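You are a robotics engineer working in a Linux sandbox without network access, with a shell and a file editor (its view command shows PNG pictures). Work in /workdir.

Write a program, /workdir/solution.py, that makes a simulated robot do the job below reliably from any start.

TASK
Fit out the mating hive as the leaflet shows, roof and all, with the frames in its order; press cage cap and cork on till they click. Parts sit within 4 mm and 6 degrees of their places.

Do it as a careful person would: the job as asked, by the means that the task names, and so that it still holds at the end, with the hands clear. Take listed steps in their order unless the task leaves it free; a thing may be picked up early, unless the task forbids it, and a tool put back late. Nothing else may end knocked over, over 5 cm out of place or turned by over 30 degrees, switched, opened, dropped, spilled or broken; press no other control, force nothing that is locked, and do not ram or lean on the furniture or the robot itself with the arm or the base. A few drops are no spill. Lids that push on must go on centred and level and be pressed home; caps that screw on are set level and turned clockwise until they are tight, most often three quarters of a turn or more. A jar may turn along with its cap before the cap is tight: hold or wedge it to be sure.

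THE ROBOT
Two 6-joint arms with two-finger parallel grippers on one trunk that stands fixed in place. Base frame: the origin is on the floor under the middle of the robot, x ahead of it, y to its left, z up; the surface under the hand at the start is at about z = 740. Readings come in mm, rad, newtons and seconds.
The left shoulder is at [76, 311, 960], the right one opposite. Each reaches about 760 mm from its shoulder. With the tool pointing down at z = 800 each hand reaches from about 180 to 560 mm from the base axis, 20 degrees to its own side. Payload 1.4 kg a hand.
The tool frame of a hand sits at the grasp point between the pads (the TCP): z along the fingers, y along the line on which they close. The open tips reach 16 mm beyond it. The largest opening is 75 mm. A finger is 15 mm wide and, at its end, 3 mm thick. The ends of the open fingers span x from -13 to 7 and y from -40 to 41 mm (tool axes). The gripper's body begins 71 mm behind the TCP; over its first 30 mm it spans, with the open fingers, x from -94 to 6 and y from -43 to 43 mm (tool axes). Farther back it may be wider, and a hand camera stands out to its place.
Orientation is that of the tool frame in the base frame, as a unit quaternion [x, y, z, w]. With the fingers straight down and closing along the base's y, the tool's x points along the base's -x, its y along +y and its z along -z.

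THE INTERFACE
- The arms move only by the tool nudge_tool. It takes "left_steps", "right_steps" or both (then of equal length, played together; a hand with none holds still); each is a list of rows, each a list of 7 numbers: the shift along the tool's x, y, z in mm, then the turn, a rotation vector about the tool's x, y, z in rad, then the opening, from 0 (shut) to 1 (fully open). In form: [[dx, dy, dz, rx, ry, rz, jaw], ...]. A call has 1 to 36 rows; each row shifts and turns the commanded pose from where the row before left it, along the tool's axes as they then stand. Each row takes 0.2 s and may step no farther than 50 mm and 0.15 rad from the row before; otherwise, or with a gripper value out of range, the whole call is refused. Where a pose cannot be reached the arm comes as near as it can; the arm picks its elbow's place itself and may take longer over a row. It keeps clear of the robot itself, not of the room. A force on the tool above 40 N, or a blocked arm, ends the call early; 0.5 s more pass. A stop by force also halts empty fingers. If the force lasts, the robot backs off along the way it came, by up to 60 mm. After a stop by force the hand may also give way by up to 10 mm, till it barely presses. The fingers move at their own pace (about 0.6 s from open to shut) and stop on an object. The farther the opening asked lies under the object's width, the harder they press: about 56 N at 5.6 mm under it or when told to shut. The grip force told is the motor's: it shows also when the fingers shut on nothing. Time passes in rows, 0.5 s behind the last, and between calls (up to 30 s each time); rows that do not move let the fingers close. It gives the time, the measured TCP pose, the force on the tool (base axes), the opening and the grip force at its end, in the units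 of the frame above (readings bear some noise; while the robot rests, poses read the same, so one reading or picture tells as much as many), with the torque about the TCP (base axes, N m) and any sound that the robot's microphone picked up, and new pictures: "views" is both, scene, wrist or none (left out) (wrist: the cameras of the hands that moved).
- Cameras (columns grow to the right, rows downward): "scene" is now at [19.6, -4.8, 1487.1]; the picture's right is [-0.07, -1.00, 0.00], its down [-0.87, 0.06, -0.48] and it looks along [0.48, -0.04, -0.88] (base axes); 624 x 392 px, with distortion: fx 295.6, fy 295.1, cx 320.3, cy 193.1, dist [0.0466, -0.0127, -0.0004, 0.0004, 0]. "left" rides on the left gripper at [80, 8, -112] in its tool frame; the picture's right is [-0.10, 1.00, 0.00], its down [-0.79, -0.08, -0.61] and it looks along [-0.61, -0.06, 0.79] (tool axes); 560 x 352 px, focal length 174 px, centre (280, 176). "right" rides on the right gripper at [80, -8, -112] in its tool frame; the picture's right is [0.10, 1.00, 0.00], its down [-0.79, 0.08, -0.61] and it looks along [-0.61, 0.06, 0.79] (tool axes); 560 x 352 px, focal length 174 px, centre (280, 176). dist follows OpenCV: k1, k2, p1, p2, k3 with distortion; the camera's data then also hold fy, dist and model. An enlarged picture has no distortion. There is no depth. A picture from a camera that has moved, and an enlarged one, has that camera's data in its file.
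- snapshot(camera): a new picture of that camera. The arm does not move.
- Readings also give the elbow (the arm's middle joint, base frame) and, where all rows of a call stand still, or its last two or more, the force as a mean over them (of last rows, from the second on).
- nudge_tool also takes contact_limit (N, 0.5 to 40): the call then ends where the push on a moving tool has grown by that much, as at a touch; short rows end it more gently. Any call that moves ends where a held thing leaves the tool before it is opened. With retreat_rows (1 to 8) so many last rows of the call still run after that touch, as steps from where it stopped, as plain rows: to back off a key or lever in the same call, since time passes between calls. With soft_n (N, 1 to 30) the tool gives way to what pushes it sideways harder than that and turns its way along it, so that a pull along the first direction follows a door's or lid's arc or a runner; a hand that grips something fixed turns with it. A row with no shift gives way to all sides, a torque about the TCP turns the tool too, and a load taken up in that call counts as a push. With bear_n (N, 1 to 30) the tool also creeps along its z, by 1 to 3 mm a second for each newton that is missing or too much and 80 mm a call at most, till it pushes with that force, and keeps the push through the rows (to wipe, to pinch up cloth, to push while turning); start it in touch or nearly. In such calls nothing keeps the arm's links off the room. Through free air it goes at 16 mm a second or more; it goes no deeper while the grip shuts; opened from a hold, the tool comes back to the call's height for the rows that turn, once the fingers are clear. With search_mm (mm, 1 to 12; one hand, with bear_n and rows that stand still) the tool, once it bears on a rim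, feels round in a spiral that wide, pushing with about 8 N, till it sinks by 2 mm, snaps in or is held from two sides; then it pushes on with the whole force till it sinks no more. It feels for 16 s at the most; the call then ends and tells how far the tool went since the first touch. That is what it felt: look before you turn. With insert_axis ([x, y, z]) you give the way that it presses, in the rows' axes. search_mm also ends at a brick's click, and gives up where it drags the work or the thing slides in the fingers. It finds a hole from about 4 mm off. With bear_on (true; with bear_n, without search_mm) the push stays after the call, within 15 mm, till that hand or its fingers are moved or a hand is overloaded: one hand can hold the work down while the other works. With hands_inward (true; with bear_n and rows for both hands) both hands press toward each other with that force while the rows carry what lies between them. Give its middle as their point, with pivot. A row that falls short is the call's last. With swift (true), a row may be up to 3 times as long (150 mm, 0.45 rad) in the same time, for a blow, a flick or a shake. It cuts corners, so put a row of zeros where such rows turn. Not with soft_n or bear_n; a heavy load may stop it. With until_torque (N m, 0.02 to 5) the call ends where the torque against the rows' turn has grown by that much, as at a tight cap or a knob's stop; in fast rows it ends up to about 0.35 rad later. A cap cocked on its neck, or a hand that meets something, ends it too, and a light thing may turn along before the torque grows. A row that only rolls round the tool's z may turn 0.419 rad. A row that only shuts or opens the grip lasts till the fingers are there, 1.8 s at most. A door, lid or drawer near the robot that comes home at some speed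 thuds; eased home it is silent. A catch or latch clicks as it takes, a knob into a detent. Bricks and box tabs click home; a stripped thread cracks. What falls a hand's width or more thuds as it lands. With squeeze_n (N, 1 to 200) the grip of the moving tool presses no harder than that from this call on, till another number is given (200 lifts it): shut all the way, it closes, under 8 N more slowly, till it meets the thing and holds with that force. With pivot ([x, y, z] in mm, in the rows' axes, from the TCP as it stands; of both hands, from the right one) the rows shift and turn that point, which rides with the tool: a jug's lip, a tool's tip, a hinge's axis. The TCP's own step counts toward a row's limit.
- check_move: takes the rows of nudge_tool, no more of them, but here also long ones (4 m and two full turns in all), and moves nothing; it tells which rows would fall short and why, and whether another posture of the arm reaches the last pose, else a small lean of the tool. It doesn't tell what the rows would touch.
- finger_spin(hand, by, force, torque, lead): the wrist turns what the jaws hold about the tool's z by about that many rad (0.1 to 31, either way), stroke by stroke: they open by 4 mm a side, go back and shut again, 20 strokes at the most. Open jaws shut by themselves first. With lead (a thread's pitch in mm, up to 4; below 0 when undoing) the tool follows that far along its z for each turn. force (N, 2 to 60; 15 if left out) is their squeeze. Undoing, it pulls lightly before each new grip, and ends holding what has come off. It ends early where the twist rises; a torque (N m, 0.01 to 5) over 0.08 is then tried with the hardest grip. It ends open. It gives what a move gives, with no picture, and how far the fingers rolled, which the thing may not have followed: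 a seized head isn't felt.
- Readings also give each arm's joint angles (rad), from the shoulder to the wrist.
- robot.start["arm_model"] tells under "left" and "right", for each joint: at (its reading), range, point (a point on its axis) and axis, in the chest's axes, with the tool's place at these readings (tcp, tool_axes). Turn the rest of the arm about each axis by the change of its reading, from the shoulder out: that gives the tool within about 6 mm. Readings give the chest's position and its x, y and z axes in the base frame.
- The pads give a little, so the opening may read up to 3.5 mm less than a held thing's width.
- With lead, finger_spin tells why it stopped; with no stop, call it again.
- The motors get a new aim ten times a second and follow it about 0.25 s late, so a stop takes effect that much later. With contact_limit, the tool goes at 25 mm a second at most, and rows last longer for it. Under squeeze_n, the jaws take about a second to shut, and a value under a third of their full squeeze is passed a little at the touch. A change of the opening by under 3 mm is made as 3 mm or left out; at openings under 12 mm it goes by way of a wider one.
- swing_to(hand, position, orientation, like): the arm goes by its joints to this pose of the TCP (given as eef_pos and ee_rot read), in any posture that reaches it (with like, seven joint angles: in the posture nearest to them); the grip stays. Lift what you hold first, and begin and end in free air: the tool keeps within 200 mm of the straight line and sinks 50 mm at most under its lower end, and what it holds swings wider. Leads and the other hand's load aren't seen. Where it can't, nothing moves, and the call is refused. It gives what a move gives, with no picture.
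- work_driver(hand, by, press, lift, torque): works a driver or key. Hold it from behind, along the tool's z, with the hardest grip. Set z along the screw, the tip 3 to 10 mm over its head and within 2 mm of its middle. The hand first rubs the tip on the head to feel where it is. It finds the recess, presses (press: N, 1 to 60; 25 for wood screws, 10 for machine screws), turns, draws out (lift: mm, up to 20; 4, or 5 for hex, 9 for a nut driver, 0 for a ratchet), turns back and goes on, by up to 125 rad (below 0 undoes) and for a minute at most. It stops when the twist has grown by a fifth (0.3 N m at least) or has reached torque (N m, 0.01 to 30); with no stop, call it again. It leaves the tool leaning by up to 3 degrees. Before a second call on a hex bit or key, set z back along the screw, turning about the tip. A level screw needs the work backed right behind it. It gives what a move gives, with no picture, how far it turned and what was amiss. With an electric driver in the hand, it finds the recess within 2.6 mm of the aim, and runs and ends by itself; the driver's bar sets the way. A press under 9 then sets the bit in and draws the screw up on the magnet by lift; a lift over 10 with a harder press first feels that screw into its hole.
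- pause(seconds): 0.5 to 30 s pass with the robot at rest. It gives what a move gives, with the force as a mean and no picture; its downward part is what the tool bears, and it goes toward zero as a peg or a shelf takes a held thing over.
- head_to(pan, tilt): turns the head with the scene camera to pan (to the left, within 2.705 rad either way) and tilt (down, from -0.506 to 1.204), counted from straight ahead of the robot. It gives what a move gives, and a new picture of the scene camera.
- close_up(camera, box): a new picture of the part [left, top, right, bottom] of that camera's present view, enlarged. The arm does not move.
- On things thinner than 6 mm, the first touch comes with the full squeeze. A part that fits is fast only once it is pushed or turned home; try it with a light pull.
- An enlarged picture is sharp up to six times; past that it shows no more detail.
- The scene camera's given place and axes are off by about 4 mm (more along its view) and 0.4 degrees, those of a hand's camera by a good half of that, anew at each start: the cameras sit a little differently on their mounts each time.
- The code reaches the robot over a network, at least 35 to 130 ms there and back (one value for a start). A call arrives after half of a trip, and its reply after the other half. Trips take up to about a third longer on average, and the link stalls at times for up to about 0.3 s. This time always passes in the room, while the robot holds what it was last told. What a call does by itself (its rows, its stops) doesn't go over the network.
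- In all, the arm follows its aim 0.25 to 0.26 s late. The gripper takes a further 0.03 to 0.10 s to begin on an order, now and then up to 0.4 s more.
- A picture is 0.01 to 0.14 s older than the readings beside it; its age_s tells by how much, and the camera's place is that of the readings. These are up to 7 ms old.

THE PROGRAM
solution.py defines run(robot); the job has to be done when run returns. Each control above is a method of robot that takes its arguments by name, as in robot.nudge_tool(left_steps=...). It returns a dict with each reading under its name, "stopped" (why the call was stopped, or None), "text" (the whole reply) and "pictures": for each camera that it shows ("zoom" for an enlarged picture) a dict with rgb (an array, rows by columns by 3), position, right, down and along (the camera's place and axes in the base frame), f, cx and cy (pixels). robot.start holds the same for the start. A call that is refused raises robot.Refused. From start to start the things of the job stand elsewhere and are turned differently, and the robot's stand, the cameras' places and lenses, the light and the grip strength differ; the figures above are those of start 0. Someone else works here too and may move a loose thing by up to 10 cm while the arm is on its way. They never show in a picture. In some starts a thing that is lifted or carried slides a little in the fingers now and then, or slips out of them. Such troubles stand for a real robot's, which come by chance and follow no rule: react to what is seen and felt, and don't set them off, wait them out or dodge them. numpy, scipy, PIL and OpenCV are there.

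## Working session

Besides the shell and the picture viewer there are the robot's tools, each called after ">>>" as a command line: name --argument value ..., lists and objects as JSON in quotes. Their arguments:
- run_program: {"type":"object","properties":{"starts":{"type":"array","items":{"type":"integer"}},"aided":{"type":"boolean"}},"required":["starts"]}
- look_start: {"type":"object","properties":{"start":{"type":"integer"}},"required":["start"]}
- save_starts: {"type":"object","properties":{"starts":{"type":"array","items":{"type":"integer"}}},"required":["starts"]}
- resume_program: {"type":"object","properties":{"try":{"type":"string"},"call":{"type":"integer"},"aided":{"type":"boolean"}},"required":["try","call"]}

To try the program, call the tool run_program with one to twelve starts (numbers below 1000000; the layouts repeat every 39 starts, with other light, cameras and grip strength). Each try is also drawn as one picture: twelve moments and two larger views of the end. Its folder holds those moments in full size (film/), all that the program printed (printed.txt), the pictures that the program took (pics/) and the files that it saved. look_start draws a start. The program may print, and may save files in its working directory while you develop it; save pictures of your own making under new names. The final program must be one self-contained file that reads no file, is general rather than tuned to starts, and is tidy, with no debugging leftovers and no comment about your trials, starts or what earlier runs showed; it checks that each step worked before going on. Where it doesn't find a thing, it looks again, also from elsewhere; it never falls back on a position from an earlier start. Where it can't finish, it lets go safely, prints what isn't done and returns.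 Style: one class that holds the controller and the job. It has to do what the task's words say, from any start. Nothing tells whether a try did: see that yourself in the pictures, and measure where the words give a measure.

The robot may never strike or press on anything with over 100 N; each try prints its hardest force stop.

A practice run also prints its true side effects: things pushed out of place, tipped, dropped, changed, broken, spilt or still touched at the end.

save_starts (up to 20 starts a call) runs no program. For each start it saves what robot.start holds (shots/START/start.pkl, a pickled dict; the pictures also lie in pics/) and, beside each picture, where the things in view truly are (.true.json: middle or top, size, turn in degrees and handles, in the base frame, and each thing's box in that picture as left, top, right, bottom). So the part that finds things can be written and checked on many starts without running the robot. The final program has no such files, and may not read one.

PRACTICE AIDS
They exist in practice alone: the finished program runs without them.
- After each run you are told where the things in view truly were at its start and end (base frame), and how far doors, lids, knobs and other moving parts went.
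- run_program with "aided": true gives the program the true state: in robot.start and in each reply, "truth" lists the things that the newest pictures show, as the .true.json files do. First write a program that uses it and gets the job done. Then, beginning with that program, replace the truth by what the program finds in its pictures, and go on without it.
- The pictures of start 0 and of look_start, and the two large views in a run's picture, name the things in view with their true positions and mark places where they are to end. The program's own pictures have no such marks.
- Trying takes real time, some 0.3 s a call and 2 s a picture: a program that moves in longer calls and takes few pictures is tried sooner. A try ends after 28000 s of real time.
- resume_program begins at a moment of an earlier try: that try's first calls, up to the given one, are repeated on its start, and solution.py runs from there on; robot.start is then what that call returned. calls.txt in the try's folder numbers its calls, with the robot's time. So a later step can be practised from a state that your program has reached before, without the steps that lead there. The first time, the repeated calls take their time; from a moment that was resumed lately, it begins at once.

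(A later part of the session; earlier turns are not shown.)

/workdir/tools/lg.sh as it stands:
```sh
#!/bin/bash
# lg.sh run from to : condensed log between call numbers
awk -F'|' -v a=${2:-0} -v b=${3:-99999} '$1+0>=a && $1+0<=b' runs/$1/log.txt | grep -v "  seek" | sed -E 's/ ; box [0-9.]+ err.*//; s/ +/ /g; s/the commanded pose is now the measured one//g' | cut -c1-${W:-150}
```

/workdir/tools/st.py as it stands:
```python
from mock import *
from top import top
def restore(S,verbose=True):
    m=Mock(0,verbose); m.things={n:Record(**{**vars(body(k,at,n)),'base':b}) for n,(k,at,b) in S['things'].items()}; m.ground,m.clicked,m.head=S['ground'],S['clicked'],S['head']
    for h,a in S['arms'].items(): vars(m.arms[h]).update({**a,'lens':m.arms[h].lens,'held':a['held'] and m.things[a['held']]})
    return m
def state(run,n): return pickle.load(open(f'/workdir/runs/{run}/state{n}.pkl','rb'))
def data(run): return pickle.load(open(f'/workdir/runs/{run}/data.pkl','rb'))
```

```bash
cd /workdir; cat src/73_survey.py src/75_handle.py src/77_slide.py
```

```text
    # ------------------------------------------------------------ surveying

    def overview(self):
        """Views of the whole table from the head: a sharp one, stitched from enlarged parts, and a wide one."""
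        for arm in self.arms.values():
            self.park(arm)
        if self.head:
            picture = self.order("snapshot", camera="scene")["pictures"]["scene"]
        else:
            picture = self.order("head_to", pan=0, tilt=0.95)["pictures"]["scene"]
        wide = view_of(picture, self.head.at if self.head else camera_pose(picture), self.blind_balls())
        pixels = project(wide, OVERVIEW)[0].clip(0, wide.size)
        tile = np.ceil((np.ptp(pixels, axis=0) / [24, 10]).max()) * np.array([8, 5])
        first = (pixels.min(0) + pixels.max(0) - tile * [3, 2]).clip(0, 2 * (wide.size - tile * [3, 2])) // 2
        tiles = [self.order("close_up", camera="scene", box=np.r_[corner, corner + tile].astype(int).tolist())["pictures"]["zoom"]
                 for corner in first + tile * list(product(range(3), range(2)))]
        sharp = view_of(stitch(tiles), wide.at, wide.blind)
        sharp.table = wide.table = balance(sharp, TABLE_TONE)
        self.head = wide
        return sharp, wide

    def align(self, view):
        """Fits the head's pose and the things to each other; their sizes tell how the head stands to the table."""
        wanted = [thing for thing in self.things.values() if thing.kind != "leaflet" and not thing.base]
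        play = [(self.riders(thing), on_table(thing, 15, 3 * DEG)[1]) for thing in wanted]
        play.append(([view], freedoms(view.at, [3, 3, 5, 0.4 * DEG, 0.4 * DEG, 0.4 * DEG])))
        fit([view], list(self.things.values()), wanted, play, (2, 2, 2))
        self.head.at = view.at

    def seek(self, names, views, least, attitudes=rests_of):
        """Searches views for missing things and keeps those that earn some credit, best first; gives the doubtful finds.

        A lost thing may lie in any of its attitudes near where it was last.
        """
        finds = {name: find(views, self.obstacles(), KINDS[name]) for name in names if name not in self.things}
        for part in (part for part in STEPS if part.name in finds.keys() & self.lost.keys() and part.base in self.things):
            seat = self.things[part.base].at @ part.seat
            if np.linalg.norm((seat - self.lost[part.name].at)[:2, 3]) < 80:
                finds[part.name] = best_of([finds[part.name], tried(views, self.obstacles(), part.kind, seat, on_table, 2 * DEG)])
        for name in finds.keys() & self.lost.keys():
            if not finds[name] or credit(finds[name].proof) < SURE:
                finds[name] = best_of([finds[name], search(views, self.obstacles(), KINDS[name], attitudes(KINDS[name]),
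                                                           self.lost[name].at[:2, 3], (170, 170), fallen=True)])
        doubtful = []
        for name, thing in sorted(((n, t) for n, t in finds.items() if t), key=lambda entry: -credit(entry[1].proof)):
            if credit(thing.proof) > least and fits_in(thing.kind, thing.at, self.obstacles(), 6):
                thing.name, self.things[name] = name, thing
                self.lost.pop(name, None)
            else:
                thing.name = name
                doubtful.append(thing)
        return doubtful

    def peek(self, points, needs, arms):
        """Looks from the best of some hands at the neediest points; gives a wide view and an enlarged one."""
        arm = self.face(points, needs, arms)
        if not arm.calibrated:
            self.look(arm)
        wide = self.look(arm).views[0]
        gains = needs * sharpness(wide, self.obstacles(), points)
        centre = points[np.argmax((np.linalg.norm(points[:, None] - points, axis=2) < 100) @ gains)]
        return [wide, self.hand_view(arm, around(pose(centre), 110))]

    def recheck(self, view):
        """Follows the loose things that have slid, and forgets those that should show but don't."""
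        for thing in self.obstacles():
            if thing.base or thing.kind == "leaflet" or proof([view], self.obstacles(), thing).share < 0.5:
                continue
            before = thing.at
            result = fit([view], self.obstacles(), [thing], [(self.riders(thing), on_table(thing, 4, 2 * DEG)[1])])
            if support(result, thing) < 0.3:
                self.shift(thing, before)
            if thing.kind in ("box", *CLEARING) and credit(proof([view], self.obstacles(), thing)) < FAIR:
                if self.refind(thing, [view], 125) < 0.15 and thing.kind != "box":
                    self.forget(thing)

    def worth_a_look(self, unseen, doubtful, uncalibrated):
        """Points that the next look should show, and how much each is needed."""
        marks = [(thing.at[:3, 3] + 1.02 * (corner - thing.at[:3, 3]), 0.3 * uncalibrated)
                 for thing in self.obstacles() for corner in corners_of(thing)[:8]]
        marks += [(corners_of(thing).max(0) * Z + middle_of(thing) * [1, 1, 0], 60 * credit(thing.proof)) for thing in doubtful]
        spots = np.c_[TABLE_SPOTS, heights_at(TABLE_SPOTS, self.obstacles()) + 10]
        needs = (spots[:, 2] < TABLE + 15) * (0.1 if self.lost else 1.0)
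        for heap in self.lost.values():
            needs += 3 * np.exp(-((TABLE_SPOTS - heap.at[:2, 3]) ** 2).sum(1) / 120 ** 2)
        return np.array([*spots, *(point for point, _ in marks)]), np.r_[needs * unseen, [need for _, need in marks]]

    def survey(self):
        """Looks over the table, from the head and then from the hands, till every part is found."""
        sharp, wide = self.overview()
        self.recheck(sharp)
        views, unseen, first = [sharp], np.ones(len(TABLE_SPOTS)), self.ground is None
        for turn in range(9):
            doubtful = self.seek(list(self.lost), views, SURE + 0.1 * (not turn) - 0.03 * turn, leanings if turn % 3 == 2 else rests_of)
            for name in LARGE:
                if name not in self.lost and (name != "feeder" or "rack" in self.things) and (first or name in PARTS):
                    doubtful += self.seek([name], views + [wide] * (name == "leaflet"), FAIR - 0.02 * turn)
            if first and not turn:
                self.align(sharp)
            doubtful += self.seek([name for name in SMALL if name not in self.lost], views, SURE - 0.025 * turn)
            missing = [name for name in (KINDS if first and turn < 4 else PARTS) if name not in self.things]
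            uncalibrated = [arm for arm in self.arms.values() if not arm.calibrated]
            if not missing and not uncalibrated:
                self.ground = find_table(wide) if first else self.ground
                return True
            for thing in doubtful if turn > 1 else ():
                if thing.name in SMALL and (first or thing.name not in self.lost):
                    self.lost[thing.name] = body("heap", pose((*middle_of(thing)[:2], TABLE)))
            points, needs = self.worth_a_look(unseen, doubtful, bool(uncalibrated))
            if not turn:
                unseen *= 1 - 0.9 * sharpness(sharp, self.obstacles(), points[:len(unseen)])
                points, needs = self.worth_a_look(unseen, doubtful, bool(uncalibrated))
            views[1:] = self.peek(points, needs, uncalibrated or self.arms.values())
            unseen *= 1 - 0.9 * sharpness(views[-1], self.obstacles(), points[:len(unseen)])
        raise RuntimeError("nothing is seen of the " + ", ".join(missing))

    # ------------------------------------------------------------ taking and putting

    def pinch(self, thing, move):
        """Brings the fingers round a thing and shuts them."""
        arm, self.at_hand = self.arms[move.hand], (thing.kind, move.tool)
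        self.travel(arm, thing.at @ move.tool @ BACKING[-1], move.openings[0])
        self.sight(arm, thing)
        weights = miss_weights((thing.at @ move.tool)[:3, 2], 0.7, 25)
        self.glide(arm, [thing.at @ move.tool @ BACKING[2]])
        self.settle(arm, thing.at @ move.tool @ BACKING[2], 8 * Z, weights, 2.5, 2)
        self.sight(arm, thing, focus=around(thing.at @ move.tool, 45))
        goal = thing.at @ move.tool
        self.settle(arm, goal @ BACKING[2], 8 * Z, weights, 1.6, 4)
        for target in (goal @ BACKING[1], goal):
            self.glide(arm, [target], 6, no_loads)
            if (inverse(target) @ tool_of(arm))[2, 3] < -7:
                raise RuntimeError(f"the fingers met something by the {thing.name}")
        self.settle(arm, goal, 8 * Z, weights, 1.6, 3)
        self.set_jaws(arm, 0)
        if abs(arm.opening - move.width + 1) > min(3.5, move.width / 2 + 0.5):
            raise RuntimeError(f"the {thing.name} isn't between the fingers")
        return arm

    def take(self, thing, move):
        """Grasps a thing and lifts it clear."""
        arm = self.pinch(thing, move)
        off = inverse(tool_of(arm)) @ thing.at @ move.tool
        thing.base = None
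        arm.held, arm.width, arm.origin, arm.way_out = thing, arm.opening, move, []
        arm.grip = arm.first_grip = pose(off[:3, 3] * [1, 0, 1], turn_of(off) * Y) @ inverse(move.tool)
        if len(move.leave) > 1:
            self.glide(arm, pose(move.leave[1:, :3, 3] - move.leave[0, :3, 3]) @ tool_of(arm))
        return arm

    def let_go(self, arm, opening):
        """Opens the fingers and draws them back."""
        self.relax(arm)
        arm.held = None
        self.set_jaws(arm, opening)
        arm.sag, arm.jump = np.zeros(6), JUMP
        back = tool_of(arm) @ BACKING
        balls = carry_balls(back, hand_balls(arm.hand, arm.opening))
        margins = np.minimum(gaps(balls, self.obstacles(), 2.0).min(1), off_robot(balls) - 8)
        free = np.minimum.accumulate((solve(arm.hand, back)[1] > -0.03) & (margins > margins[0] - 3))
        if free[1]:
            self.glide(arm, back[free][1:])

    def feed(self, arm, at, point, lag=5.5):
        """Brings the held thing to a pose in strides, short at first; tells whether a point of it got there unhindered."""
        goal, point = at @ inverse(arm.grip), carry(arm.grip, point)
        way = carry(goal, point) - carry(tool_of(arm), point)
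        length, weights = np.linalg.norm(way), miss_weights(Z, 1, max(np.linalg.norm(arm.held.shape.half), 40))
        short = [done for done in (3, 6, 9, 12) if done < length - 2]
        for done in [*short, *np.linspace(length, max(short, default=0), int(length / 13) + 1, endpoint=False)[::-1]]:
            target = pose((done - length) * unit(way)) @ goal
            aim = correction(arm, target, point, weights).aim
            self.nudge(arm, np.linspace(arm.aim, aim, 3 + (done not in short))[1:])
            if (carry(target, point) - carry(tool_of(arm), point)) @ unit(way) > lag - 1.3 * (done in short):
                return False
        return True

    def press(self, arm, force, till_click):
        """Pushes with the fingers, harder and harder up to a force."""
        start, postures = arm.aim, arm.q + offsets_of(arm)
        for newtons in np.arange(np.linalg.norm(force), 0, -6)[::-1]:
            if till_click and clicked(self.heard):
                break
            aim = start + give(arm.hand, postures, wrench_at(tool_of(arm)[:3, 3], newtons * unit(force)))
            try:
                self.nudge(arm, [(arm.aim + aim) / 2, aim, aim])
            except RuntimeError:
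                break

    def set_down(self, arm, way, opening):
        """Puts the held thing on the table."""
        thing = arm.held
        self.travel(arm, way[-1] @ inverse(arm.grip))
        self.look(arm)
        self.glide(arm, [way[1] @ inverse(arm.grip)], 8)
        self.settle(arm, way[1] @ inverse(arm.grip), carry(arm.grip, thing.shape.middle), miss_weights(Z, 0.5, 60), 2, 3)
        self.feed(arm, pose(-2.5 * Z) @ way[0], thing.shape.middle)
        self.let_go(arm, opening)
        thing.at = pose((middle_of(thing) - carry(way[0], thing.shape.middle)) * [1, 1, 0]) @ way[0]
        self.sight(arm, thing)

    def line_up(self, arm, target, at, point, weights, within):
        """Looks and corrects till a point of the held thing stays where a pose in a target's axes wants it."""
        for turn in range(4):
            goal, tip = target.at @ at @ inverse(arm.grip), carry(arm.grip, point)
            if turn and correction(arm, goal, tip, weights).miss < 1.3 * within:
                break
            self.settle(arm, goal, tip, weights, within if turn else 2.5)
            if turn < 3:
                focus = np.r_[corners_of(arm.held), around(arm.held.at @ pose(point), 40)]
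                self.look(arm, focus, with_head=True, unsure=target)

    def insert(self, arm, part, way, gates, engaged):
        """Brings the held part in along its way (in its base's axes); where it catches, it is drawn back and aimed anew."""
        thing, base, radius = arm.held, self.things[part.base], np.linalg.norm(arm.held.shape.half[:2])
        aside, outward = np.array([X, np.cross(X, part.outward)]), base.at[:3, :3] @ part.outward
        weights, home = miss_weights(outward, 0.4, max(radius, 15)), np.allclose(way[0, :3, 3], part.seat[:3, 3], atol=1)
        self.heard, arm.way_out = "", base.at @ way
        for gate in sorted(gates, reverse=True):
            point, beyond = gates[gate], max([other for other in gates if other < gate], default=0)
            target = self.things[part.guide] if part.guide and beyond else base
            marks = way if target is base else inverse(SEATS[target.name]) @ way
            for attempt in range(4):
                dither = pose(1.1 * attempt ** 0.5 * np.array([np.cos(2.4 * attempt), np.sin(2.4 * attempt)]) @ aside)
                if attempt:
                    depth = (carry(target.at @ marks[gate], point) - carry(thing.at, point)) @ outward
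                    self.relax(arm)
                    self.glide(arm, [pose(depth * outward) @ tool_of(arm)], 8, no_loads)
                elif engaged:
                    squared = base.at @ way[0]
                    squared[:3, 3] += carry(thing.at, point) - carry(squared, point)
                    self.glide(arm, [squared @ inverse(arm.grip)], 4, no_loads)
                elif gate == max(gates):
                    self.glide(arm, [target.at @ marks[gate] @ inverse(arm.grip)], 8, no_loads)
                if attempt or not engaged:
                    self.line_up(arm, target, dither @ marks[gate], point, weights, 1.5 if radius > 120 or beyond else 1.0)
                    if gate > beyond + 1:
                        self.glide(arm, target.at @ dither @ marks[gate - 1:beyond:-1] @ inverse(arm.grip), 3, no_loads)
                end = marks[beyond] if beyond else pose(-1.5 * part.outward) @ dither @ marks[0]
                if self.feed(arm, target.at @ end, point, part.lag):
                    break
            else:
                raise RuntimeError(f"the {thing.name} doesn't go in")
        if home:
            self.press(arm, -part.push * outward, part.push == CLICKING_PUSH)
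        if part.push == CLICKING_PUSH:
            if not clicked(self.heard):
                raise RuntimeError(f"the {thing.name} doesn't click")
            self.clicked.add(part.name)
        if part.name == "crown board":
            self.line_up(arm, base, way[0], 0 * Z, miss_weights(Z, 0, radius), 1.2)

    # ------------------------------------------------------------ sliding

    def drag(self, thing, route):
        """Pinches a thing and slides it along as much of a route as one hold allows."""
        stroke = choose_stroke(thing.kind, route, self.obstacles(thing) + self.riders(thing)[1:])
        if not stroke:
            raise RuntimeError(f"no hand can slide the {thing.name}")
        arm = self.pinch(thing, stroke)
        grip = inverse(tool_of(arm)) @ thing.at
        try:
            self.glide(arm, stroke.join[1:] @ inverse(grip), 8,
                       lambda tools: drag_loads(thing.kind, tools @ grip, carry(tools, 10 * Z)))
        finally:
            at = tool_of(arm) @ grip
            self.shift(thing, pose((*at[:2, 3], TABLE), heading(at) * Z))
        self.let_go(arm, stroke.openings[1])
        self.sight(arm, thing)

    def shove(self, thing, stroke):
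        """Moves a thing with a stroke of the shut fingers."""
        arm, direction = self.arms[stroke.hand], unit(stroke.shift)
        way, change = inverse(thing.at) @ stroke.way, inverse(thing.at) @ stroke.poses[0, -1]
        above = pose(8 * Z * stroke.bearing)
        self.travel(arm, above @ stroke.way[0] @ BACKING[-1], 0)
        self.sight(arm, thing)
        way = thing.at @ way
        self.glide(arm, [above @ way[0] @ BACKING[1]], 8)
        self.settle(arm, above @ way[0] @ BACKING[1], 12 * Z, miss_weights(Z, 1, 15), 2, 3)
        self.glide(arm, [above @ way[0], way[0]], 5, no_loads)
        force = RUBS.get(thing.kind, 0.3) * direction + stroke.bearing * BEARING * (0.6 * direction - Z)
        self.glide(arm, way[1:], 6, lambda tools: wrench_at(carry(tools, 12 * Z), force))
        start, thing.at = thing.at, thing.at @ change
        self.relax(arm)
        self.glide(arm, above @ pose(-5 * direction * (not stroke.bearing)) @ tool_of(arm) @ BACKING[[0, 1, 3]])
        result = self.look(arm, with_head=True, unsure=thing, guesses=between(start, thing.at, [0.75, 0.5, 0]))
        if support(result, thing) < WELL_BORNE + 0.15:
            self.refind(thing, result.views, 70)
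```

```bash
cd /workdir; cat src/78_job.py src/79_run.py
```

```text
    # ------------------------------------------------------------ the job

    def stops_for(self, thing, kept_clear=(), rests=1):
        """Ways to set a thing down, in its first few rests, that leave the floor before the entrance free."""
        due = self.due()[0]
        apron = [body("apron", self.things["box"].at)] * (due in STEPS[:2] and (due.name != thing.name or bool(kept_clear)))
        return [way for rest in rests_of(thing.kind)[:rests]
                for way in free_stops(thing.kind, rest, self.obstacles(thing), [*apron, *kept_clear], self.ground)]

    def plan(self, thing, goals, ignored=()):
        """The moves that take a thing to one of some ways, were some other things gone; None if there are none."""
        obstacles, upright = self.obstacles(thing, *ignored), thing.at[2, :3] @ rests_of(thing.kind)[0][2, :3] > 0.9
        loose = [other for other in obstacles if other.kind in CLEARING and not other.base]
        return choose_moves(grasps_of(thing.kind), lifting_way(thing.kind, thing.at, obstacles),
                            [way for way in goals if gaps(carry_balls(way, filling(thing.kind)), loose).min() > 0],
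                            partial(self.stops_for, thing, rests=1 if upright else 4), obstacles, self.ground)

    @staticmethod
    def can_lift(thing, obstacles):
        return bool(best_hold(grasps_of(thing.kind), lifting_way(thing.kind, thing.at, obstacles), obstacles))

    def plan_shove(self, thing, goals, ignored=()):
        """A stroke toward where a hand can take a thing, best with a grasp that suits its only goal; None if none helps."""
        grasps, obstacles = grasps_of(thing.kind), self.obstacles(thing, *ignored)
        choices = [np.tile(np.isfinite(rough_costs(grasps, turned_about(thing))).any((0, 1)), (2, 1))]
        if len(goals) == 1:
            balls = carry_balls(goals[0][0] @ grasps.tools, hand_balls("left", grasps.widths + 9))
            suited = np.isfinite(rough_costs(grasps, goals)[0]) & (gaps(balls, obstacles).min(1) > 1)
            choices.append(choices[0] & np.repeat(suited.reshape(2, -1, grasps.alike).any(2), grasps.alike, axis=1))
        return next(filter(None, (choose_shove(thing, useful, obstacles, self.dice) for useful in choices if useful.any())), None)

    def move_to_stop(self, thing, move):
        self.set_down(self.take(thing, move), move.join, move.openings[1])

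    def clear_away(self, thing, kept_clear, staying):
        """Takes a loose thing a step toward a place where it is out of the way; tells whether it could."""
        if thing.kind == "box":
            stand = choose_stand(self.things, self.ground, kept_clear)
            return len(stand.route) > 1 and self.move_box(stand, staying)
        stops = self.stops_for(thing, kept_clear) or self.stops_for(thing, kept_clear[-2:])
        moves = self.plan(thing, stops)
        if moves:
            self.move_to_stop(thing, moves[0])
        return bool(moves) or self.unblock(thing, stops, staying)

    def unblock(self, thing, goals, staying):
        """Shoves a thing that no hand can bring to its goals, or clears away what keeps the hand off; tells whether it could."""
        ends = np.array([[*middle_of(thing), 0], *[[*way[-1, :3, 3], 0] for way in goals if len(goals) == 1]])
        near = [other for other in self.obstacles(thing, *staying) if not other.base and gaps(ends, [other], 240.0).min() < 240]
        loose = sorted((other for other in near if other.kind in CLEARING), key=lambda other: -CLEARING[other.kind])
        boxes = [other for other in near if other.kind == "box"]
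        planners = [self.plan] + [self.plan_shove] * (not self.can_lift(thing, self.obstacles(thing)))
        for ignored, planner in list(product([[], *filter(None, (loose, boxes and boxes + loose))], planners))[1:]:
            found = planner(thing, goals, ignored)
            if not found:
                continue
            for other in ignored:
                fewer = [kept for kept in ignored if kept is not other]
                without = fewer and planner(thing, goals, fewer)
                ignored, found = (fewer, without) if without else (ignored, found)
            if not ignored:
                self.shove(thing, found)
                return True
            if len(staying) < 3 and any(self.clear_away(other, lanes_of(thing, found), [*staying, thing]) for other in ignored[::-1]):
                return True
        return False

    def shut_in(self, stand):
        """The loose parts that no hand could take, were the box at the end of its route."""
        fixed = [thing for thing in self.obstacles() if thing.name not in PARTS]
        for part in STEPS:
            thing = self.things[part.name]
            if not thing.base and part.kind in CLEARING and self.fetched.count(part.name) < 4:
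                if not self.can_lift(thing, [*fixed, body("box", stand.route[-1])]) and (CLEARING[part.kind] < 20 or self.can_lift(thing, fixed)):
                    yield thing

    def move_box(self, stand, staying, fetched=()):
        """Clears one thing out of the box's way, or else slides the box along its route; tells whether it could."""
        kept_clear = [body("box", at) for at in stand.route] + [body("apron", stand.route[-1])]
        for thing in [*stand.blockers, *fetched]:
            self.fetched.append(thing.name)
            blocks = any(thing is other for other in stand.blockers)
            if self.clear_away(thing, kept_clear, [*staying, *[self.things["box"]] * blocks]):
                return True
        if len(stand.route) > 1 and not stand.blockers:
            self.drag(self.things["box"], smoothed(stand.route))
            return True
        return False

    def place_box(self):
        """Turns and slides the box toward where the arms can work on it; tells whether it already stands there."""
        stand = choose_stand(self.things, self.ground)
        if self.move_box(stand, [], list(self.shut_in(stand))):
            return False
        if stand.blockers:
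            raise RuntimeError(f"the {stand.blockers[0].name} is in the box's way")
        return True

    def fit_part(self, part):
        """Takes a part a step toward its seat; tells whether it is there."""
        thing, base = self.things[part.name], self.things[part.base]
        seat, gate = base.at @ part.seat, min(part.gates)
        shift, turn = off_seat(part.kind, thing.at, seat)
        engaged = (np.linalg.norm(turn) < 22 * DEG and np.linalg.norm(np.cross(shift, part.outward)) < 13
                   and np.linalg.norm(shift) < part.depth + 8)
        if engaged:
            way, gates = np.array([part.seat, *part.way[1:gate + 1]]), {gate: part.gates[gate]}
            moves = choose_moves(grasps_of(part.kind), thing.at[None], [base.at @ way], list, self.obstacles(thing), self.ground)
        else:
            way, gates = part.way, part.gates
            moves = self.plan(thing, [base.at @ way])
        if not moves or len(moves) > 1:
            if moves:
                self.move_to_stop(thing, moves[0])
            elif not self.unblock(thing, [base.at @ way], [self.things["box"]]) and (self.things["crown board"].base or self.place_box()):
                raise RuntimeError(f"no hand can bring the {part.name} to its place")
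            return False
        way = inverse(base.at) @ moves[0].join
        arm = self.take(thing, moves[0])
        if not engaged:
            if is_small(thing) and self.stereo(arm, base.at @ way[max(gates)] @ inverse(arm.grip)) < 1.3 * FAIR_STEREO:
                self.show(arm, base.at @ way[-1] @ inverse(arm.grip), base)
            self.travel(arm, base.at @ way[-1] @ inverse(arm.grip))
            self.sight(arm, base, with_head=True)
            self.glide(arm, base.at @ way[:max(gates):-1] @ inverse(arm.grip))
        self.insert(arm, part, way, gates, engaged and shift @ part.outward > 2.5)
        self.let_go(arm, moves[0].openings[1])
        return self.inspect(part, arm)

    def sits_right(self, part):
        """Tells whether a part is on its seat, as far as it is known, and if so notes that it is fitted."""
        thing, seat = self.things[part.name], self.things[part.base].at @ part.seat
        shift, turn = off_seat(part.kind, thing.at, seat)
        shift -= min(shift @ part.outward, 0) * part.outward
        level = np.abs(carry(thing.at, thing.shape.hull)[:, 2] - carry(seat, thing.shape.hull)[:, 2]).max() < 4.5
        placed = np.linalg.norm(shift[:2]) < part.play and abs(turn[2]) * thing.shape.half[:2].max() < part.play + 0.5
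        if part.push == CLICKING_PUSH:
            level, placed, shift = part.name in self.clicked, np.linalg.norm(shift) < 12, 0 * shift
        thing.base = part.base if level and placed else None
        if thing.base:
            self.shift(thing, nearest(part.kind, seat @ pose(shift * [1, 1, 0], turn * Z), thing.at))
        return bool(thing.base)

    def inspect(self, part, arm=None):
        """Looks at a part that has been put, in doubt also from elsewhere; tells whether it sits right."""
        thing, base = self.things[part.name], self.things[part.base]
        thing.base = None
        for again in (False, True):
            seat = nearest(part.kind, base.at @ part.seat, thing.at)
            focus, doubts = np.r_[corners_of(thing), around(seat, 30)], {"unsure": thing, "loose": True, "guesses": [seat]}
            if again:
                points = carry(seat, thing.shape.edges[:, :2].mean(1))
                arm = self.face(points, np.ones(len(points)), self.arms.values())
                self.look(arm)
            if arm:
                shown = support(self.look(arm, focus, with_head=True, **doubts), thing)
            else:
                shown = support(self.interpret([self.head_view(np.r_[focus, corners_of(base)])], **doubts), thing)
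            if (shown > 0.25 or again and part.name in self.clicked) and self.sits_right(part):
                return True
            if arm and shown > (0.2 if again else WELL_BORNE):
                return False
        self.forget(thing)
        raise RuntimeError(f"the {part.name} doesn't show at its place")

    def look_over(self, parts):
        """Inspects fitted parts once more, from the head; those that have shifted are due again."""
        for part in parts:
            if self.things[part.name].base:
                for arm in self.arms.values():
                    self.park(arm)
                self.inspect(part)
        return True

    # ------------------------------------------------------------ getting out of trouble

    def free_hand(self, arm):
        """Puts back what a hand still holds, or else opens it, and parks it."""
        if arm.parked:
            return
        self.relax(arm)
        if arm.held and arm.opening > max(arm.width - 4, 1.5) and len(arm.origin.leave) > 1:
            way, arm.way_out = arm.way_out, []
            if len(way):
                outer = way[np.linalg.norm((way - way[0])[:, :3, 3], axis=1) > np.linalg.norm((arm.held.at - way[0])[:3, 3])]
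                self.glide(arm, np.r_[outer[:-1], way[-1:]] @ inverse(arm.grip), 8, no_loads)
            self.set_down(arm, arm.origin.leave, arm.origin.openings[0])
        else:
            if arm.held and len(arm.origin.leave) > 1:
                self.forget(arm.held)
            self.let_go(arm, max(arm.jaw, arm.opening + 10))
        self.park(arm)

    def persist(self, action):
        """Repeats an action till it tells that its aim is met, recovering from troubles; tells whether it was met."""
        troubles, shaken = 0, False
        for _ in range(24):
            try:
                if shaken:
                    for arm in self.arms.values():
                        self.free_hand(arm)
                    self.survey()
                shaken, self.at_hand = False, None
                if action():
                    return True
            except RuntimeError as trouble:
                print(f"Trouble: {trouble}.")
                if self.at_hand:
                    shun(*self.at_hand)
                troubles, shaken, self.at_hand = troubles + 1, True, None
                if troubles > 7:
                    break
        return False

    def give_up(self):
        """Leaves both hands empty and clear, as far as that can be done."""
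        for arm, _ in product(self.arms.values(), range(3)):
            try:
                self.free_hand(arm)
            except RuntimeError as trouble:
                print(f"Trouble: {trouble}.")

    def due(self):
        return [part for part in STEPS if part.name not in self.things or not self.things[part.name].base]

    def run(self):
        going = self.persist(self.survey) and self.persist(self.place_box)
        for _ in range(len(STEPS) + 6):
            if going and self.due():
                part = self.due()[0]
                going = (self.persist(partial(self.fit_part, part))
                         and self.persist(partial(self.look_over, RECHECKS.get(part.name, []))))
        self.give_up()
        print("Not fitted: " + ", ".join(part.name for part in self.due()) + "." if self.due() else "The hive is fitted out.")


def run(robot):
    HiveFitter(robot).run()
```

```bash
cd /workdir; cat dev/hooks.py; cat dev/full.py
```

```text
import pickle, time, traceback, json
np.set_printoptions(precision=1,suppress=True,linewidth=200)
KIND={'hive box':'box','mouse guard':'guard','frame feeder':'feeder','feeder float':'float','queen cage':'cage','cage cap':'cap','feed cork':'cork','hive roof':'roof','frame rack':'rack'}
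def dd(A,B): return np.r_[B[:3,3]-A[:3,3],turn_of(B@inverse(A))/DEG]
def V(v,p=1): return '['+' '.join(('%.*f'%(p,x)).replace('-0.0','0').replace('.0','') if p else '%d'%round(x) for x in v)+']'
class Dev(HiveFitter):
    def __init__(s,robot):
        s.f=open('log.txt','w'); s.log=[]; s.t=0; s.n=0; s.truth=[]; s.t0=time.time(); s.looks=[]; s.np=0; s.alltruth={}
        super().__init__(robot)
    def say(s,*a): print('%d|%.0f'%(s.n,s.t),*a,file=s.f,flush=True)
    def state(s):
        return dict(things={n:(t.kind,t.at,t.base) for n,t in s.things.items()},ground=s.ground,lost=dict(s.lost),clicked=set(s.clicked),head=s.head and Record(**{**vars(s.head),'image':None}),
            arms={h:{**vars(a),'held':a.held and a.held.name,'lens':None,'origin':a.origin} for h,a in s.arms.items()},n=s.n,t=s.t)
    def restore(s,S):
        s.things={n:Record(**{**vars(body(k,at,n)),'base':b}) for n,(k,at,b) in S['things'].items()}; s.ground,s.clicked,s.head,s.n,s.lost=S['ground'],S['clicked'],S['head'],S['n'],S.get('lost',{})
        for h,a in S['arms'].items(): vars(s.arms[h]).update({**a,'lens':s.arms[h].lens,'held':a['held'] and s.things[a['held']]})
    def order(s,control,**k):
        s.n+=1
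        try: r=super().order(control,**k)
        except RuntimeError: s.n-=1; raise
        s.t=r.get('time_s',s.t); s.reply=r
        extra=[l for l in r.get('text','').split('\n') if l and not l.startswith(('time_s','left_','right_','chest','head pan','left joints','right joints','stops so far'))]
        if r.get('stopped') or (extra and control not in('snapshot','close_up','head_to')): s.say('   !',control,r.get('stopped'),extra)
        if r.get('truth') is not None and r.get('pictures'):
            s.truth=[t for t in s.truth or [] if k.get('camera')=='scene' and all(t['name']!=u['name'] for u in r['truth'])]*(s.log[-1][1] in('snapshot','close_up') if s.log else 0)+r['truth']
            for t in s.truth: s.alltruth[t['name']+(str(np.round(np.array(t['centre'])/15)) if t['name']=='brood frame' else '')]=t
        s.log.append((s.n,control,{h:(a.aim,a.q,a.opening,a.held and a.held.name,a.sag,a.slack,r.get(h+'_contact_force'),r.get(h+'_ft_torque')) for h,a in s.arms.items()},s.t))
        return r
    def force(s,arm): return V(s.reply.get(arm.hand+'_contact_force',[0]),0)
    def true_rel(s,thing,truth=None):
        "estimate minus truth of a thing's middle, relative to the box where it is seen"
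        def T(th):
            c=[t for t in truth or s.truth or [] if KIND.get(t['name'],t['name'])==th.kind]
            return min(c,key=lambda t:np.linalg.norm(t['centre']-middle_of(th))) if c else None
        t=T(thing)
        if not t: return ''
        e=middle_of(thing)-t['centre']; b=s.things.get('box'); tb=b and T(b); out='err'+V(e); tilt=np.arccos(thing.at[2,2].clip(-1,1))/DEG
        if t['tilt'] or tilt>2: out+=' tilt %s/%.0f'%(t['tilt'],tilt)
        if tb and thing is not b:
            eb=middle_of(b)-tb['centre']; loc=(np.array(t['centre'])-tb['centre'])@spin(Z,tb['yaw']*DEG)[:3,:3]+b.shape.middle-thing.shape.middle
            if np.linalg.norm(loc[:2])<150: out='rel'+V((e-eb)@b.at[:3,:3])+out[out.index(']')+1:]+' TRUE%s y%.0f'%(V(loc),wrap((t['yaw']-tb['yaw'])*DEG)/DEG)
        return out
    def interpret(s,views,carrier=None,unsure=None,loose=False,guesses=(),depth=2.5):
        pre=s.state(); r=super().interpret(views,carrier,unsure,loose,guesses,depth)
        s.looks.append(dict(n=s.n,hand=carrier and carrier.hand,pre=pre,post=s.state(),unsure=unsure and unsure.name,loose=loose,guesses=guesses,views=[Record(**{**vars(v),'image':None}) for v in r.views],truth=s.truth))
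        if not carrier: s.say('  head %.2f %s %.2f %s'%(support(r),unsure.name[:5],support(r,unsure),s.true_rel(unsure)))
        return r
    def look(s,arm,focus=None,with_head=False,**k):
        e0=tool_of(arm); g0=arm.grip if arm.held else None; s.truth=[]
        r=super().look(arm,focus,with_head,**k); ch=[t for t in [arm.held,k.get('unsure')] if t]
        s.say('  look',arm.hand[0],V(dd(e0,tool_of(arm))[:3]),'' if g0 is None else 'grip'+V(dd(pose(),inverse(arm.grip)@g0),0),'%.2f'%support(r),'st%.2f'%s.stereo(arm,tool_of(arm)) if with_head and arm.held else '',' ; '.join('%s %.2f %s'%(t.name[:5],support(r,t),s.true_rel(t)) for t in ch))
        return r
    def settle(s,arm,goal,point,weights,within,tries=5):
        m0=correction(arm,goal,point,weights).miss; n=s.n; super().settle(arm,goal,point,weights,within,tries)
        if s.n>n: s.say('  settle %.1f>%.1f/%d'%(m0,correction(arm,goal,point,weights).miss,s.n-n))
    def pinch(s,thing,move):
        s.say('PINCH',thing.name,move.hand,'cost %.1f'%move.cost,'open',V(move.openings,0),'tool',V(move.tool[:3,3],0),'z',V((thing.at@move.tool)[:3,2]*10,0),'at',V(middle_of(thing),0))
        try: return super().pinch(thing,move)
        finally: s.say('  opening',s.arms[move.hand].opening)
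    def feed(s,arm,at,point,lag=5.5):
        ok=super().feed(arm,at,point,lag); s.say('  feed',ok,V(dd(at,arm.held.at)),s.force(arm)); return ok
    def press(s,arm,force,till):
        a=tool_of(arm); super().press(arm,force,till); s.say('  press',V(dd(a,tool_of(arm))),s.force(arm),s.heard)
    def show(s,arm,near,base): s.say('  show'); super().show(arm,near,base)
    def edge_away(s,arm): r=super().edge_away(arm); s.say('  ! edge_away',r); return r
    def drag(s,thing,route): s.say('DRAG',thing.name,V(dd(route[0],route[-1]),0)); super().drag(thing,route)
    def shove(s,thing,st): s.say('SHOVE',thing.name,st.hand,'bearing'*st.bearing,V(middle_of(body(thing.kind,st.poses[0,-1]))-middle_of(thing),0),V(dd(thing.at,st.poses[0,-1])[5:],0)); a=thing.at; m=middle_of(thing); super().shove(thing,st); s.say('  shoved',V(middle_of(thing)-m,0),V(dd(a,thing.at)[5:],0))
    def move_to_stop(s,thing,m): s.say('STOP',thing.name,V(m.join[0,:3,3],0)); super().move_to_stop(thing,m)
    def refind(s,thing,views,reach): a=thing.at; c=super().refind(thing,views,reach); s.say('  refind',thing.name,'%.2f'%c,V(dd(a,thing.at),0),s.true_rel(thing)); return c
    def inspect(s,part,arm=None):
        ok=super().inspect(part,arm); sh,tu=off_seat(part.kind,s.things[part.name].at,s.things[part.base].at@part.seat); s.say('RESULT',part.name,ok,V(sh),V(tu/DEG)); return ok
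    def seek(s,names,views,least,*a):
        had=set(s.things); d=super().seek(names,views,least,*a); T=list(s.alltruth.values())
        new=[t for n,t in s.things.items() if n not in had]
        if new or d: s.say('  seek',' ; '.join('%s%s %.2f %s'%('?'*any(t is o for o in d),t.name[:9],credit(t.proof),s.true_rel(t,T)) for t in new+d))
        return d
    def survey(s):
        s.say('SURVEY'); first=not s.head; ok=super().survey()
        if first: s.leaf()
        return ok
    def leaf(s):
        if 'leaflet' in s.things:
            p=s.order('close_up',camera='scene',box=box_around(s.head,corners_of(s.things['leaflet']),2,6))['pictures']['zoom']; cv2.imwrite('leaf.png',p['rgb'][...,::-1])
    def persist(s,action):
        def logged():
            pickle.dump(s.state(),open('state%d.pkl'%s.n,'wb'))
            try: return action()
            except RuntimeError as e: s.say('TROUBLE',e); raise
        return super().persist(logged)
    def close(s):
        pickle.dump(dict(log=s.log,looks=s.looks),open('data.pkl','wb')); pickle.dump(s.alltruth,open('alltruth.pkl','wb')); s.say('real %.0f cpu %.0f'%(time.time()-s.t0,time.process_time()))
def main(robot,job):
    d=Dev(robot)
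    try: job(d)
    except Exception: d.say(traceback.format_exc()); print('CRASH',traceback.format_exc()[-300:])
    finally: d.close()
def run(robot): main(robot,lambda d:d.run())
```

```bash
cd /workdir; cat tools/mock.py; cat tools/rp.py; cat tools/ev.sh; cat tools/ed.py
```

```text
"planning-only run of the whole job with ideal arms"
from data import *
import traceback
START=pickle.load(open('/workdir/shots/0/start.pkl','rb'))
GROUNDS=pickle.load(open('/workdir/dev/grounds.pkl','rb'))
HEAD=pickle.load(open(sorted(glob.glob('/workdir/runs/027_start7/state*.pkl'),key=len)[-1],'rb'))['head']
class Fake: start=START
class Mock(HiveFitter):
    def __init__(s,k,verbose=False):
        W=layouts()[k]
        super().__init__(Fake); s.things=W; s.ground=GROUNDS[k]; s.head=HEAD
        for a in s.arms.values(): a.q=a.aim=solve(a.hand,PARKING[a.hand])[0]; a.parked=True
        s.ev=[]; s.v=verbose; s.rows=0; s.nl=0; s.width=0; s.target=None
    def say(s,t):
        s.ev.append(t)
        if s.v: print('  ',t,flush=True)
    def survey(s): return True
    def relax(s,arm): pass
    def drive(s,arm,path,speed,loads=None):
        P=paced(arm.hand,np.r_[[arm.q],path],speed); s.rows+=len(P)+4; T=forward(arm.hand,P)
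        balls=np.concatenate([carry_balls(T,hand_balls(arm.hand,arm.opening)),arm_balls(arm.hand,P)[:,3:]],1)
        for o in s.obstacles(arm.held,s.target):
            g=gaps(balls,[o]).min()
            if g<-.5: s.say('HIT(%s %.0f)'%(o.name,g))
        if over_table(balls).min()<-2: s.say('HIT(table %.0f)'%over_table(balls).min())
        arm.q=arm.aim=P[-1]; arm.parked=False; arm.opening=arm.jaw if arm.jaw else arm.opening
        s.follow(arm,arm.grip)
    def settle(s,arm,goal,point,weights,within,tries=5):
        q,r=solve(arm.hand,goal)
        if r<0: s.say('UNREACH')
        arm.q=q; s.rows+=10
        if arm.held: arm.held.at=tool_of(arm)@arm.grip
    def set_jaws(s,arm,o): arm.jaw=min(o,75); arm.opening=arm.jaw or s.width-1; s.rows+=5
    def press(s,*a): s.heard='snap'; s.rows+=20
    def look(s,arm,*a,**k): s.nl+=1; return Record(borne={n:(1,100) for n in s.things},views=[])
    def pinch(s,thing,move): s.width=move.width; s.target=thing; return super().pinch(thing,move)
    def drag(s,thing,route): s.say('drag(%s)'%thing.name[:5]); super().drag(thing,route)
    def shove(s,thing,st): s.say('%s(%s,%s%.0f,%.0f)'%('draw' if st.bearing else 'shove',thing.name[:5],st.hand[0],np.linalg.norm(st.shift),diff(thing.at,st.poses[0,-1])[5])); s.target=thing; s.arms[st.hand].opening=0; super().shove(thing,st)
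    def move_to_stop(s,thing,m): s.say('stop(%s,%s%.0f)'%(thing.name[:5],m.hand[0],m.cost)); super().move_to_stop(thing,m)
    def insert(s,arm,part,way,gates,engaged):
        s.say('%s:%s%.0f'%(part.name[:3],arm.hand[0],arm.origin.cost)); super().insert(arm,part,way,gates,engaged); s.eng=engaged
    def show(s,arm,near,base):
        super().show(arm,near,base)
        if s.v: print('      show %.2f -> %.2f'%(s.stereo(arm,near),s.stereo(arm,tool_of(arm))))
    def edge_away(s,arm): s.say('EDGE'); return super().edge_away(arm)
    def look_over(s,parts): return True
    def feed(s,arm,at,point,lag=0): s.glide(arm,[at@inverse(arm.grip)],5); return True
    def inspect(s,part,arm=None):
        th=s.things[part.name]; seat=s.things[part.base].at@part.seat
        if part.name!='guard' or s.eng:
            c=seat@likenesses(part.kind); th.at=c[np.linalg.norm(turn_of(c@inverse(th.at)),axis=1).argmin()]
        return s.sits_right(part)
    def persist(s,action):
        for _ in range(20):
            try:
                if action(): return True
            except RuntimeError as e: s.say('FAIL(%s)'%e); return False
        s.say('FAIL(loop)')
def failed(k):
    m=Mock(k,True)
    for n,(kind,at,base) in pickle.load(open('/tmp/f/%d.pkl'%k,'rb')).items(): m.things[n].at,m.things[n].base=at,base
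    return m
if __name__=='__main__':
    import io,contextlib
    for k in map(int,sys.argv[1:]):
        t=time.time(); m=Mock(k,not os.environ.get('QUIET'))
        try:
            with contextlib.redirect_stdout(sys.stdout if m.v else io.StringIO()): m.run()
        except Exception: m.say(traceback.format_exc())
        if any('FAIL' in e for e in m.ev):
            from top import top
            os.makedirs('/tmp/f',exist_ok=True); pickle.dump({n:(t.kind,t.at,t.base) for n,t in m.things.items()},open('/tmp/f/%d.pkl'%k,'wb'))
            cv2.imwrite('/tmp/f/%d.png'%k,top(m.things.values(),k=.42,title='%d %s'%(k,m.ev[-1][:60])))
        print(k,'%.0fs sim%.0f looks%d'%(time.time()-t,m.rows*.2,m.nl),' '.join(m.ev),flush=True)
"replay of recorded looks with the present code"
from lk import *
KIND={'hive box':'box','mouse guard':'guard','frame feeder':'feeder','feeder float':'float','queen cage':'cage','cage cap':'cap','feed cork':'cork','hive roof':'roof','frame rack':'rack'}
class Replay(HiveFitter):
    def __init__(s,run,L):
        super().__init__(Fake); S=L['pre']; s.things=things_of(S); s.ground,s.clicked,s.head=S['ground'],set(S['clicked']),S['head']
        for h,a in S['arms'].items(): vars(s.arms[h]).update({'jump':JUMP,**a,'lens':s.arms[h].lens,'held':a['held'] and s.things[a['held']]})
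        s.pics=[pic_of(run,L['n']-len(L['views'])+1+k) for k in range(len(L['views']))]; s.L=L
    def order(s,control,camera,**k): p=s.pics[camera=='scene']; return {'pictures':{'zoom':p,camera:p}}
    def go(s,**k):
        L=s.L; T=s.things
        return s.look(s.arms[L['hand']],None,len(s.pics)>1,unsure=T.get(L['unsure']),loose=bool(L['loose']),guesses=L['guesses'])
def true_of(L,th):
    c=[t for t in L['truth'] or [] if KIND.get(t['name'],t['name'])==th.kind]
    return min(c,key=lambda t:np.linalg.norm(t['centre']-middle_of(th))) if c else None
def rel_err(m,L,a,b):
    ta,tb=true_of(L,a),true_of(L,b)
    if ta and tb: return (middle_of(a)-ta['centre'])-(middle_of(b)-tb['centre']),np.arccos(a.at[2,2].clip(-1,1))/DEG-ta['tilt']
if __name__=='__main__':
    hive.SWELLING=float(os.environ.get('SW',hive.SWELLING)); kinds=sys.argv[1].split(','); E={}
    for run in sys.argv[2:]:
        for n,L in looks(run).items():
            held=L['hand'] and L['pre']['arms'][L['hand']]['held']
            if not held or not L['unsure'] or not any(k in held for k in kinds): continue
            m=Replay(run,L); r=m.go(); a,b=m.things[held],m.things[L['unsure']]; e=rel_err(m,L,a,b)
            if e is None: continue
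            E.setdefault((run,a.kind),[]).append(np.r_[e[0],e[1],support(r,a),support(r,b)])
            if os.environ.get('V'): print(run,n,held,'st%.2f'%m.stereo(m.arms[L['hand']],tool_of(m.arms[L['hand']])) if len(m.pics)>1 else '-',e[0].round(1),'%.0f'%e[1],'%.2f %.2f'%(support(r,a),support(r,b)))
    for k,v in E.items():
        v=np.array(v); print(k,len(v),'mean',v[:,:4].mean(0).round(1),'rms xy %.1f z %.1f tilt %.1f'%(np.sqrt((v[:,:2]**2).sum(1).mean()),np.sqrt((v[:,2]**2).mean()),np.sqrt((v[:,3]**2).mean())),'sup',v[:,4:].mean(0).round(2))
#!/bin/bash
# main events only
awk -F'|' -v a=${2:-0} -v b=${3:-99999} '$1+0>=a && $1+0<=b' runs/$1/log.txt | grep -E "TROUBLE|RESULT|DRAG|SHOVE|shoved|STOP|  ! |Error|real|refind" | sed -E 's/ +/ /g; s/; the commanded pose is now the measured one//g' | cut -c1-${W:-130}
def sub(p,a,b,n=1):
    p='/workdir/src/'+p if '/' not in p else p; s=open(p).read(); assert s.count(a)>=1,(p,a[:60]); open(p,'w').write(s.replace(a,b) if n==0 else s.replace(a,b,n))
def cut(p,a,b,new):
    p='/workdir/src/'+p if '/' not in p else p; s=open(p).read(); i=s.index(a); j=s.index(b,i) if b else len(s); open(p,'w').write(s[:i]+new+s[j:])
```

```bash
cd /workdir; cp -r src dev/src_v6; W=200 tools/lg.sh 028_start20 600 720 | head -60; cat tools/lk.py
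```

```text
600|800 look l [4.6 2.3 -1.5] grip[-2 1 -3 1 1 1] 0.61 st0.45 float 0.50 rel[1.3 -0.3 0] TRUE[66.6 -6.6 152.5] y179 ; feede 0.72 rel[-0.4 -0.2 -0.5] TRUE[74.8 1.4 37.5] y0
603|805 settle 2.8>1.7/1
605|805 look l [0.8 -0.3 1.5] grip[0 0 1 -1 0 0] 0.64 st0.45 float 0.60 rel[1.7 0.4 0.2] tilt 1/1 TRUE[72.9 0.1 137.5] y-180 ; feede 0.67 rel[-0.3 0 -0.5] TRUE[74.8 1.4 37.5] y0
606|807 settle 1.8>0.6/1
608|807 look l [-1.3 -0.4 -1.2] grip[0 0 0 0 -1 0] 0.65 st0.47 float 0.57 rel[1 0.3 -0.3] tilt 2/1 TRUE[74.7 2.3 137.5] y179 ; feede 0.77 rel[-0.2 -0.2 -0.5] TRUE[74.8 1.4 37.5] y0
609|809 settle 2.4>0.8/1
611|809 look l [-0.4 -0.5 0.1] grip[0 0 -1 0 1 0] 0.65 st0.44 float 0.59 rel[1.5 0.4 -0.2] tilt 2/0 TRUE[73.8 1.2 138.5] y179 ; feede 0.73 rel[-0.2 0 -0.5] TRUE[74.8 1.4 37.5] y0
622|823 feed True [-1.6 0.8 0.5 0 -0.2 -0.3] [1 -2 2]
627|827 look l [1.3 0.5 -0.2] 0.59 float 0.28 rel[8 0.3 11.6] tilt 0/5 TRUE[72.7 2.1 41.5] y179
629|833 look l [3 -2.4 1.1] 0.57 
631|833 look l [0.6 -0.4 -0.4] 0.60 float 0.25 rel[0.2 0 -1] TRUE[72.7 2.1 41.5] y179
631|833 RESULT float False [0.5 -1.4 0] [0 0 0]
631|833 PINCH float left cost 7.9 open [20 20] tool [0 2 88] z [0 -2 -10] at [285 0 822]
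633|839 look l [3.4 4.9 -1] 0.59 float 0.29 rel[0.4 0.4 -1] TRUE[72.7 2.1 41.5] y179
634|839 refind float 0.03 [0 0 0 0 0 0] rel[0.4 0.4 -1] TRUE[72.7 2.1 41.5] y179
636|844 settle 2.5>1.1/1
637|844 look l [0.5 0.8 -0.1] 0.46 float 0.19 rel[0 0.3 -1] TRUE[72.7 2.1 41.5] y179
638|844 refind float 0.02 [0 0 0 0 0 0] rel[0 0.3 -1] TRUE[72.7 2.1 41.5] y179
638|844 opening 20.5
638|844 TROUBLE the float is gone
643|855 SURVEY
652|866 look r [-2.7 -2.4 -0.8] 0.64 
656|889 look l [0.7 2.5 -1.8] 0.49 
660|927 look r [1.1 0.7 1.5] 0.63 
663|942 look r [-1.4 -0.7 -3.1] 0.65 
666|960 look r [2.6 1.9 0.2] 0.64 
669|993 look r [0.4 -1.2 1.5] 0.67 
672|1010 look r [1.8 1.1 -0.9] 0.70 
676|1033 look l [0.5 1.3 2] 0.51 
677|1033 STOP float [361 542 788]
677|1033 PINCH float left cost 3.5 open [26 37] tool [0 7 71] z [5 -4 -7] at [327 140 864]
680|1069 look l [-0.1 -1.1 -2.3] 0.45 float 0.18 rel[-26.7 -143.4 40.9] tilt 0/136 TRUE[72.7 2.1 41.5] y179
681|1069 refind float 0.10 [0 0 0 0 0 0] rel[-26.7 -143.4 40.9] tilt 0/136 TRUE[72.7 2.1 41.5] y179
681|1069 opening 26.7
681|1069 TROUBLE the float is gone
686|1083 SURVEY
695|1094 look r [-0.6 -0.5 -1.7] 0.64 
699|1119 look l [3.2 1.8 1.2] 0.61 
703|1159 look r [-0.9 0.1 -0.2] 0.64 
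707|1181 look l [1.5 -2.2 0.9] 0.59 
711|1202 look r [2.6 -0.3 0] 0.68 
715|1231 look l [-0.1 0.6 2.9] 0.50 
719|1252 look r [-0.2 -1.7 0.4] 0.67 
"lk.py k run:n,n ... : recorded looks with the fitted outlines (k = enlargement; negative = no outlines)"
from st import *
@cache
def pic_files(run):
    F=sorted((f for f in glob.glob(f'/workdir/runs/{run}/pics/*.png') if not os.path.basename(f).startswith('000')),key=lambda f:int(os.path.basename(f).split('_')[0]))
    N=[l[0] for l in data(run)['log'] if l[1] in('snapshot','close_up','head_to')]
    assert len(F)==len(N),(len(F),len(N)); return dict(zip(N,F))
def pic_of(run,n): return load_pic(pic_files(run)[n])
def looks(run):
    out={}
    for L in data(run)['looks']: out[L['n']]=L
    return out
def views_of(run,L):
    V=L['views']
    for k,v in enumerate(V):
        p=pic_of(run,L['n']-len(V)+1+k); v.image=view_of(p,v.at).image; v.raw=p['rgb']
    return V
def things_of(S): return {n:Record(**{**vars(body(k,at,n)),'base':b}) for n,(k,at,b) in S['things'].items()}
if __name__=='__main__':
    ims=[]; k=float(sys.argv[1])
    for a in sys.argv[2:]:
        run,ns=a.split(':'); LL=looks(run)
        for n in ns.split(','):
            L=LL[int(n)]
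            for v in views_of(run,L): v.image=v.raw.astype(np.float32); ims.append(draw(v,list(things_of(L['post']).values()) if k>0 else [],k=abs(k)))
    mont(ims,'/tmp/m.png',2)
```

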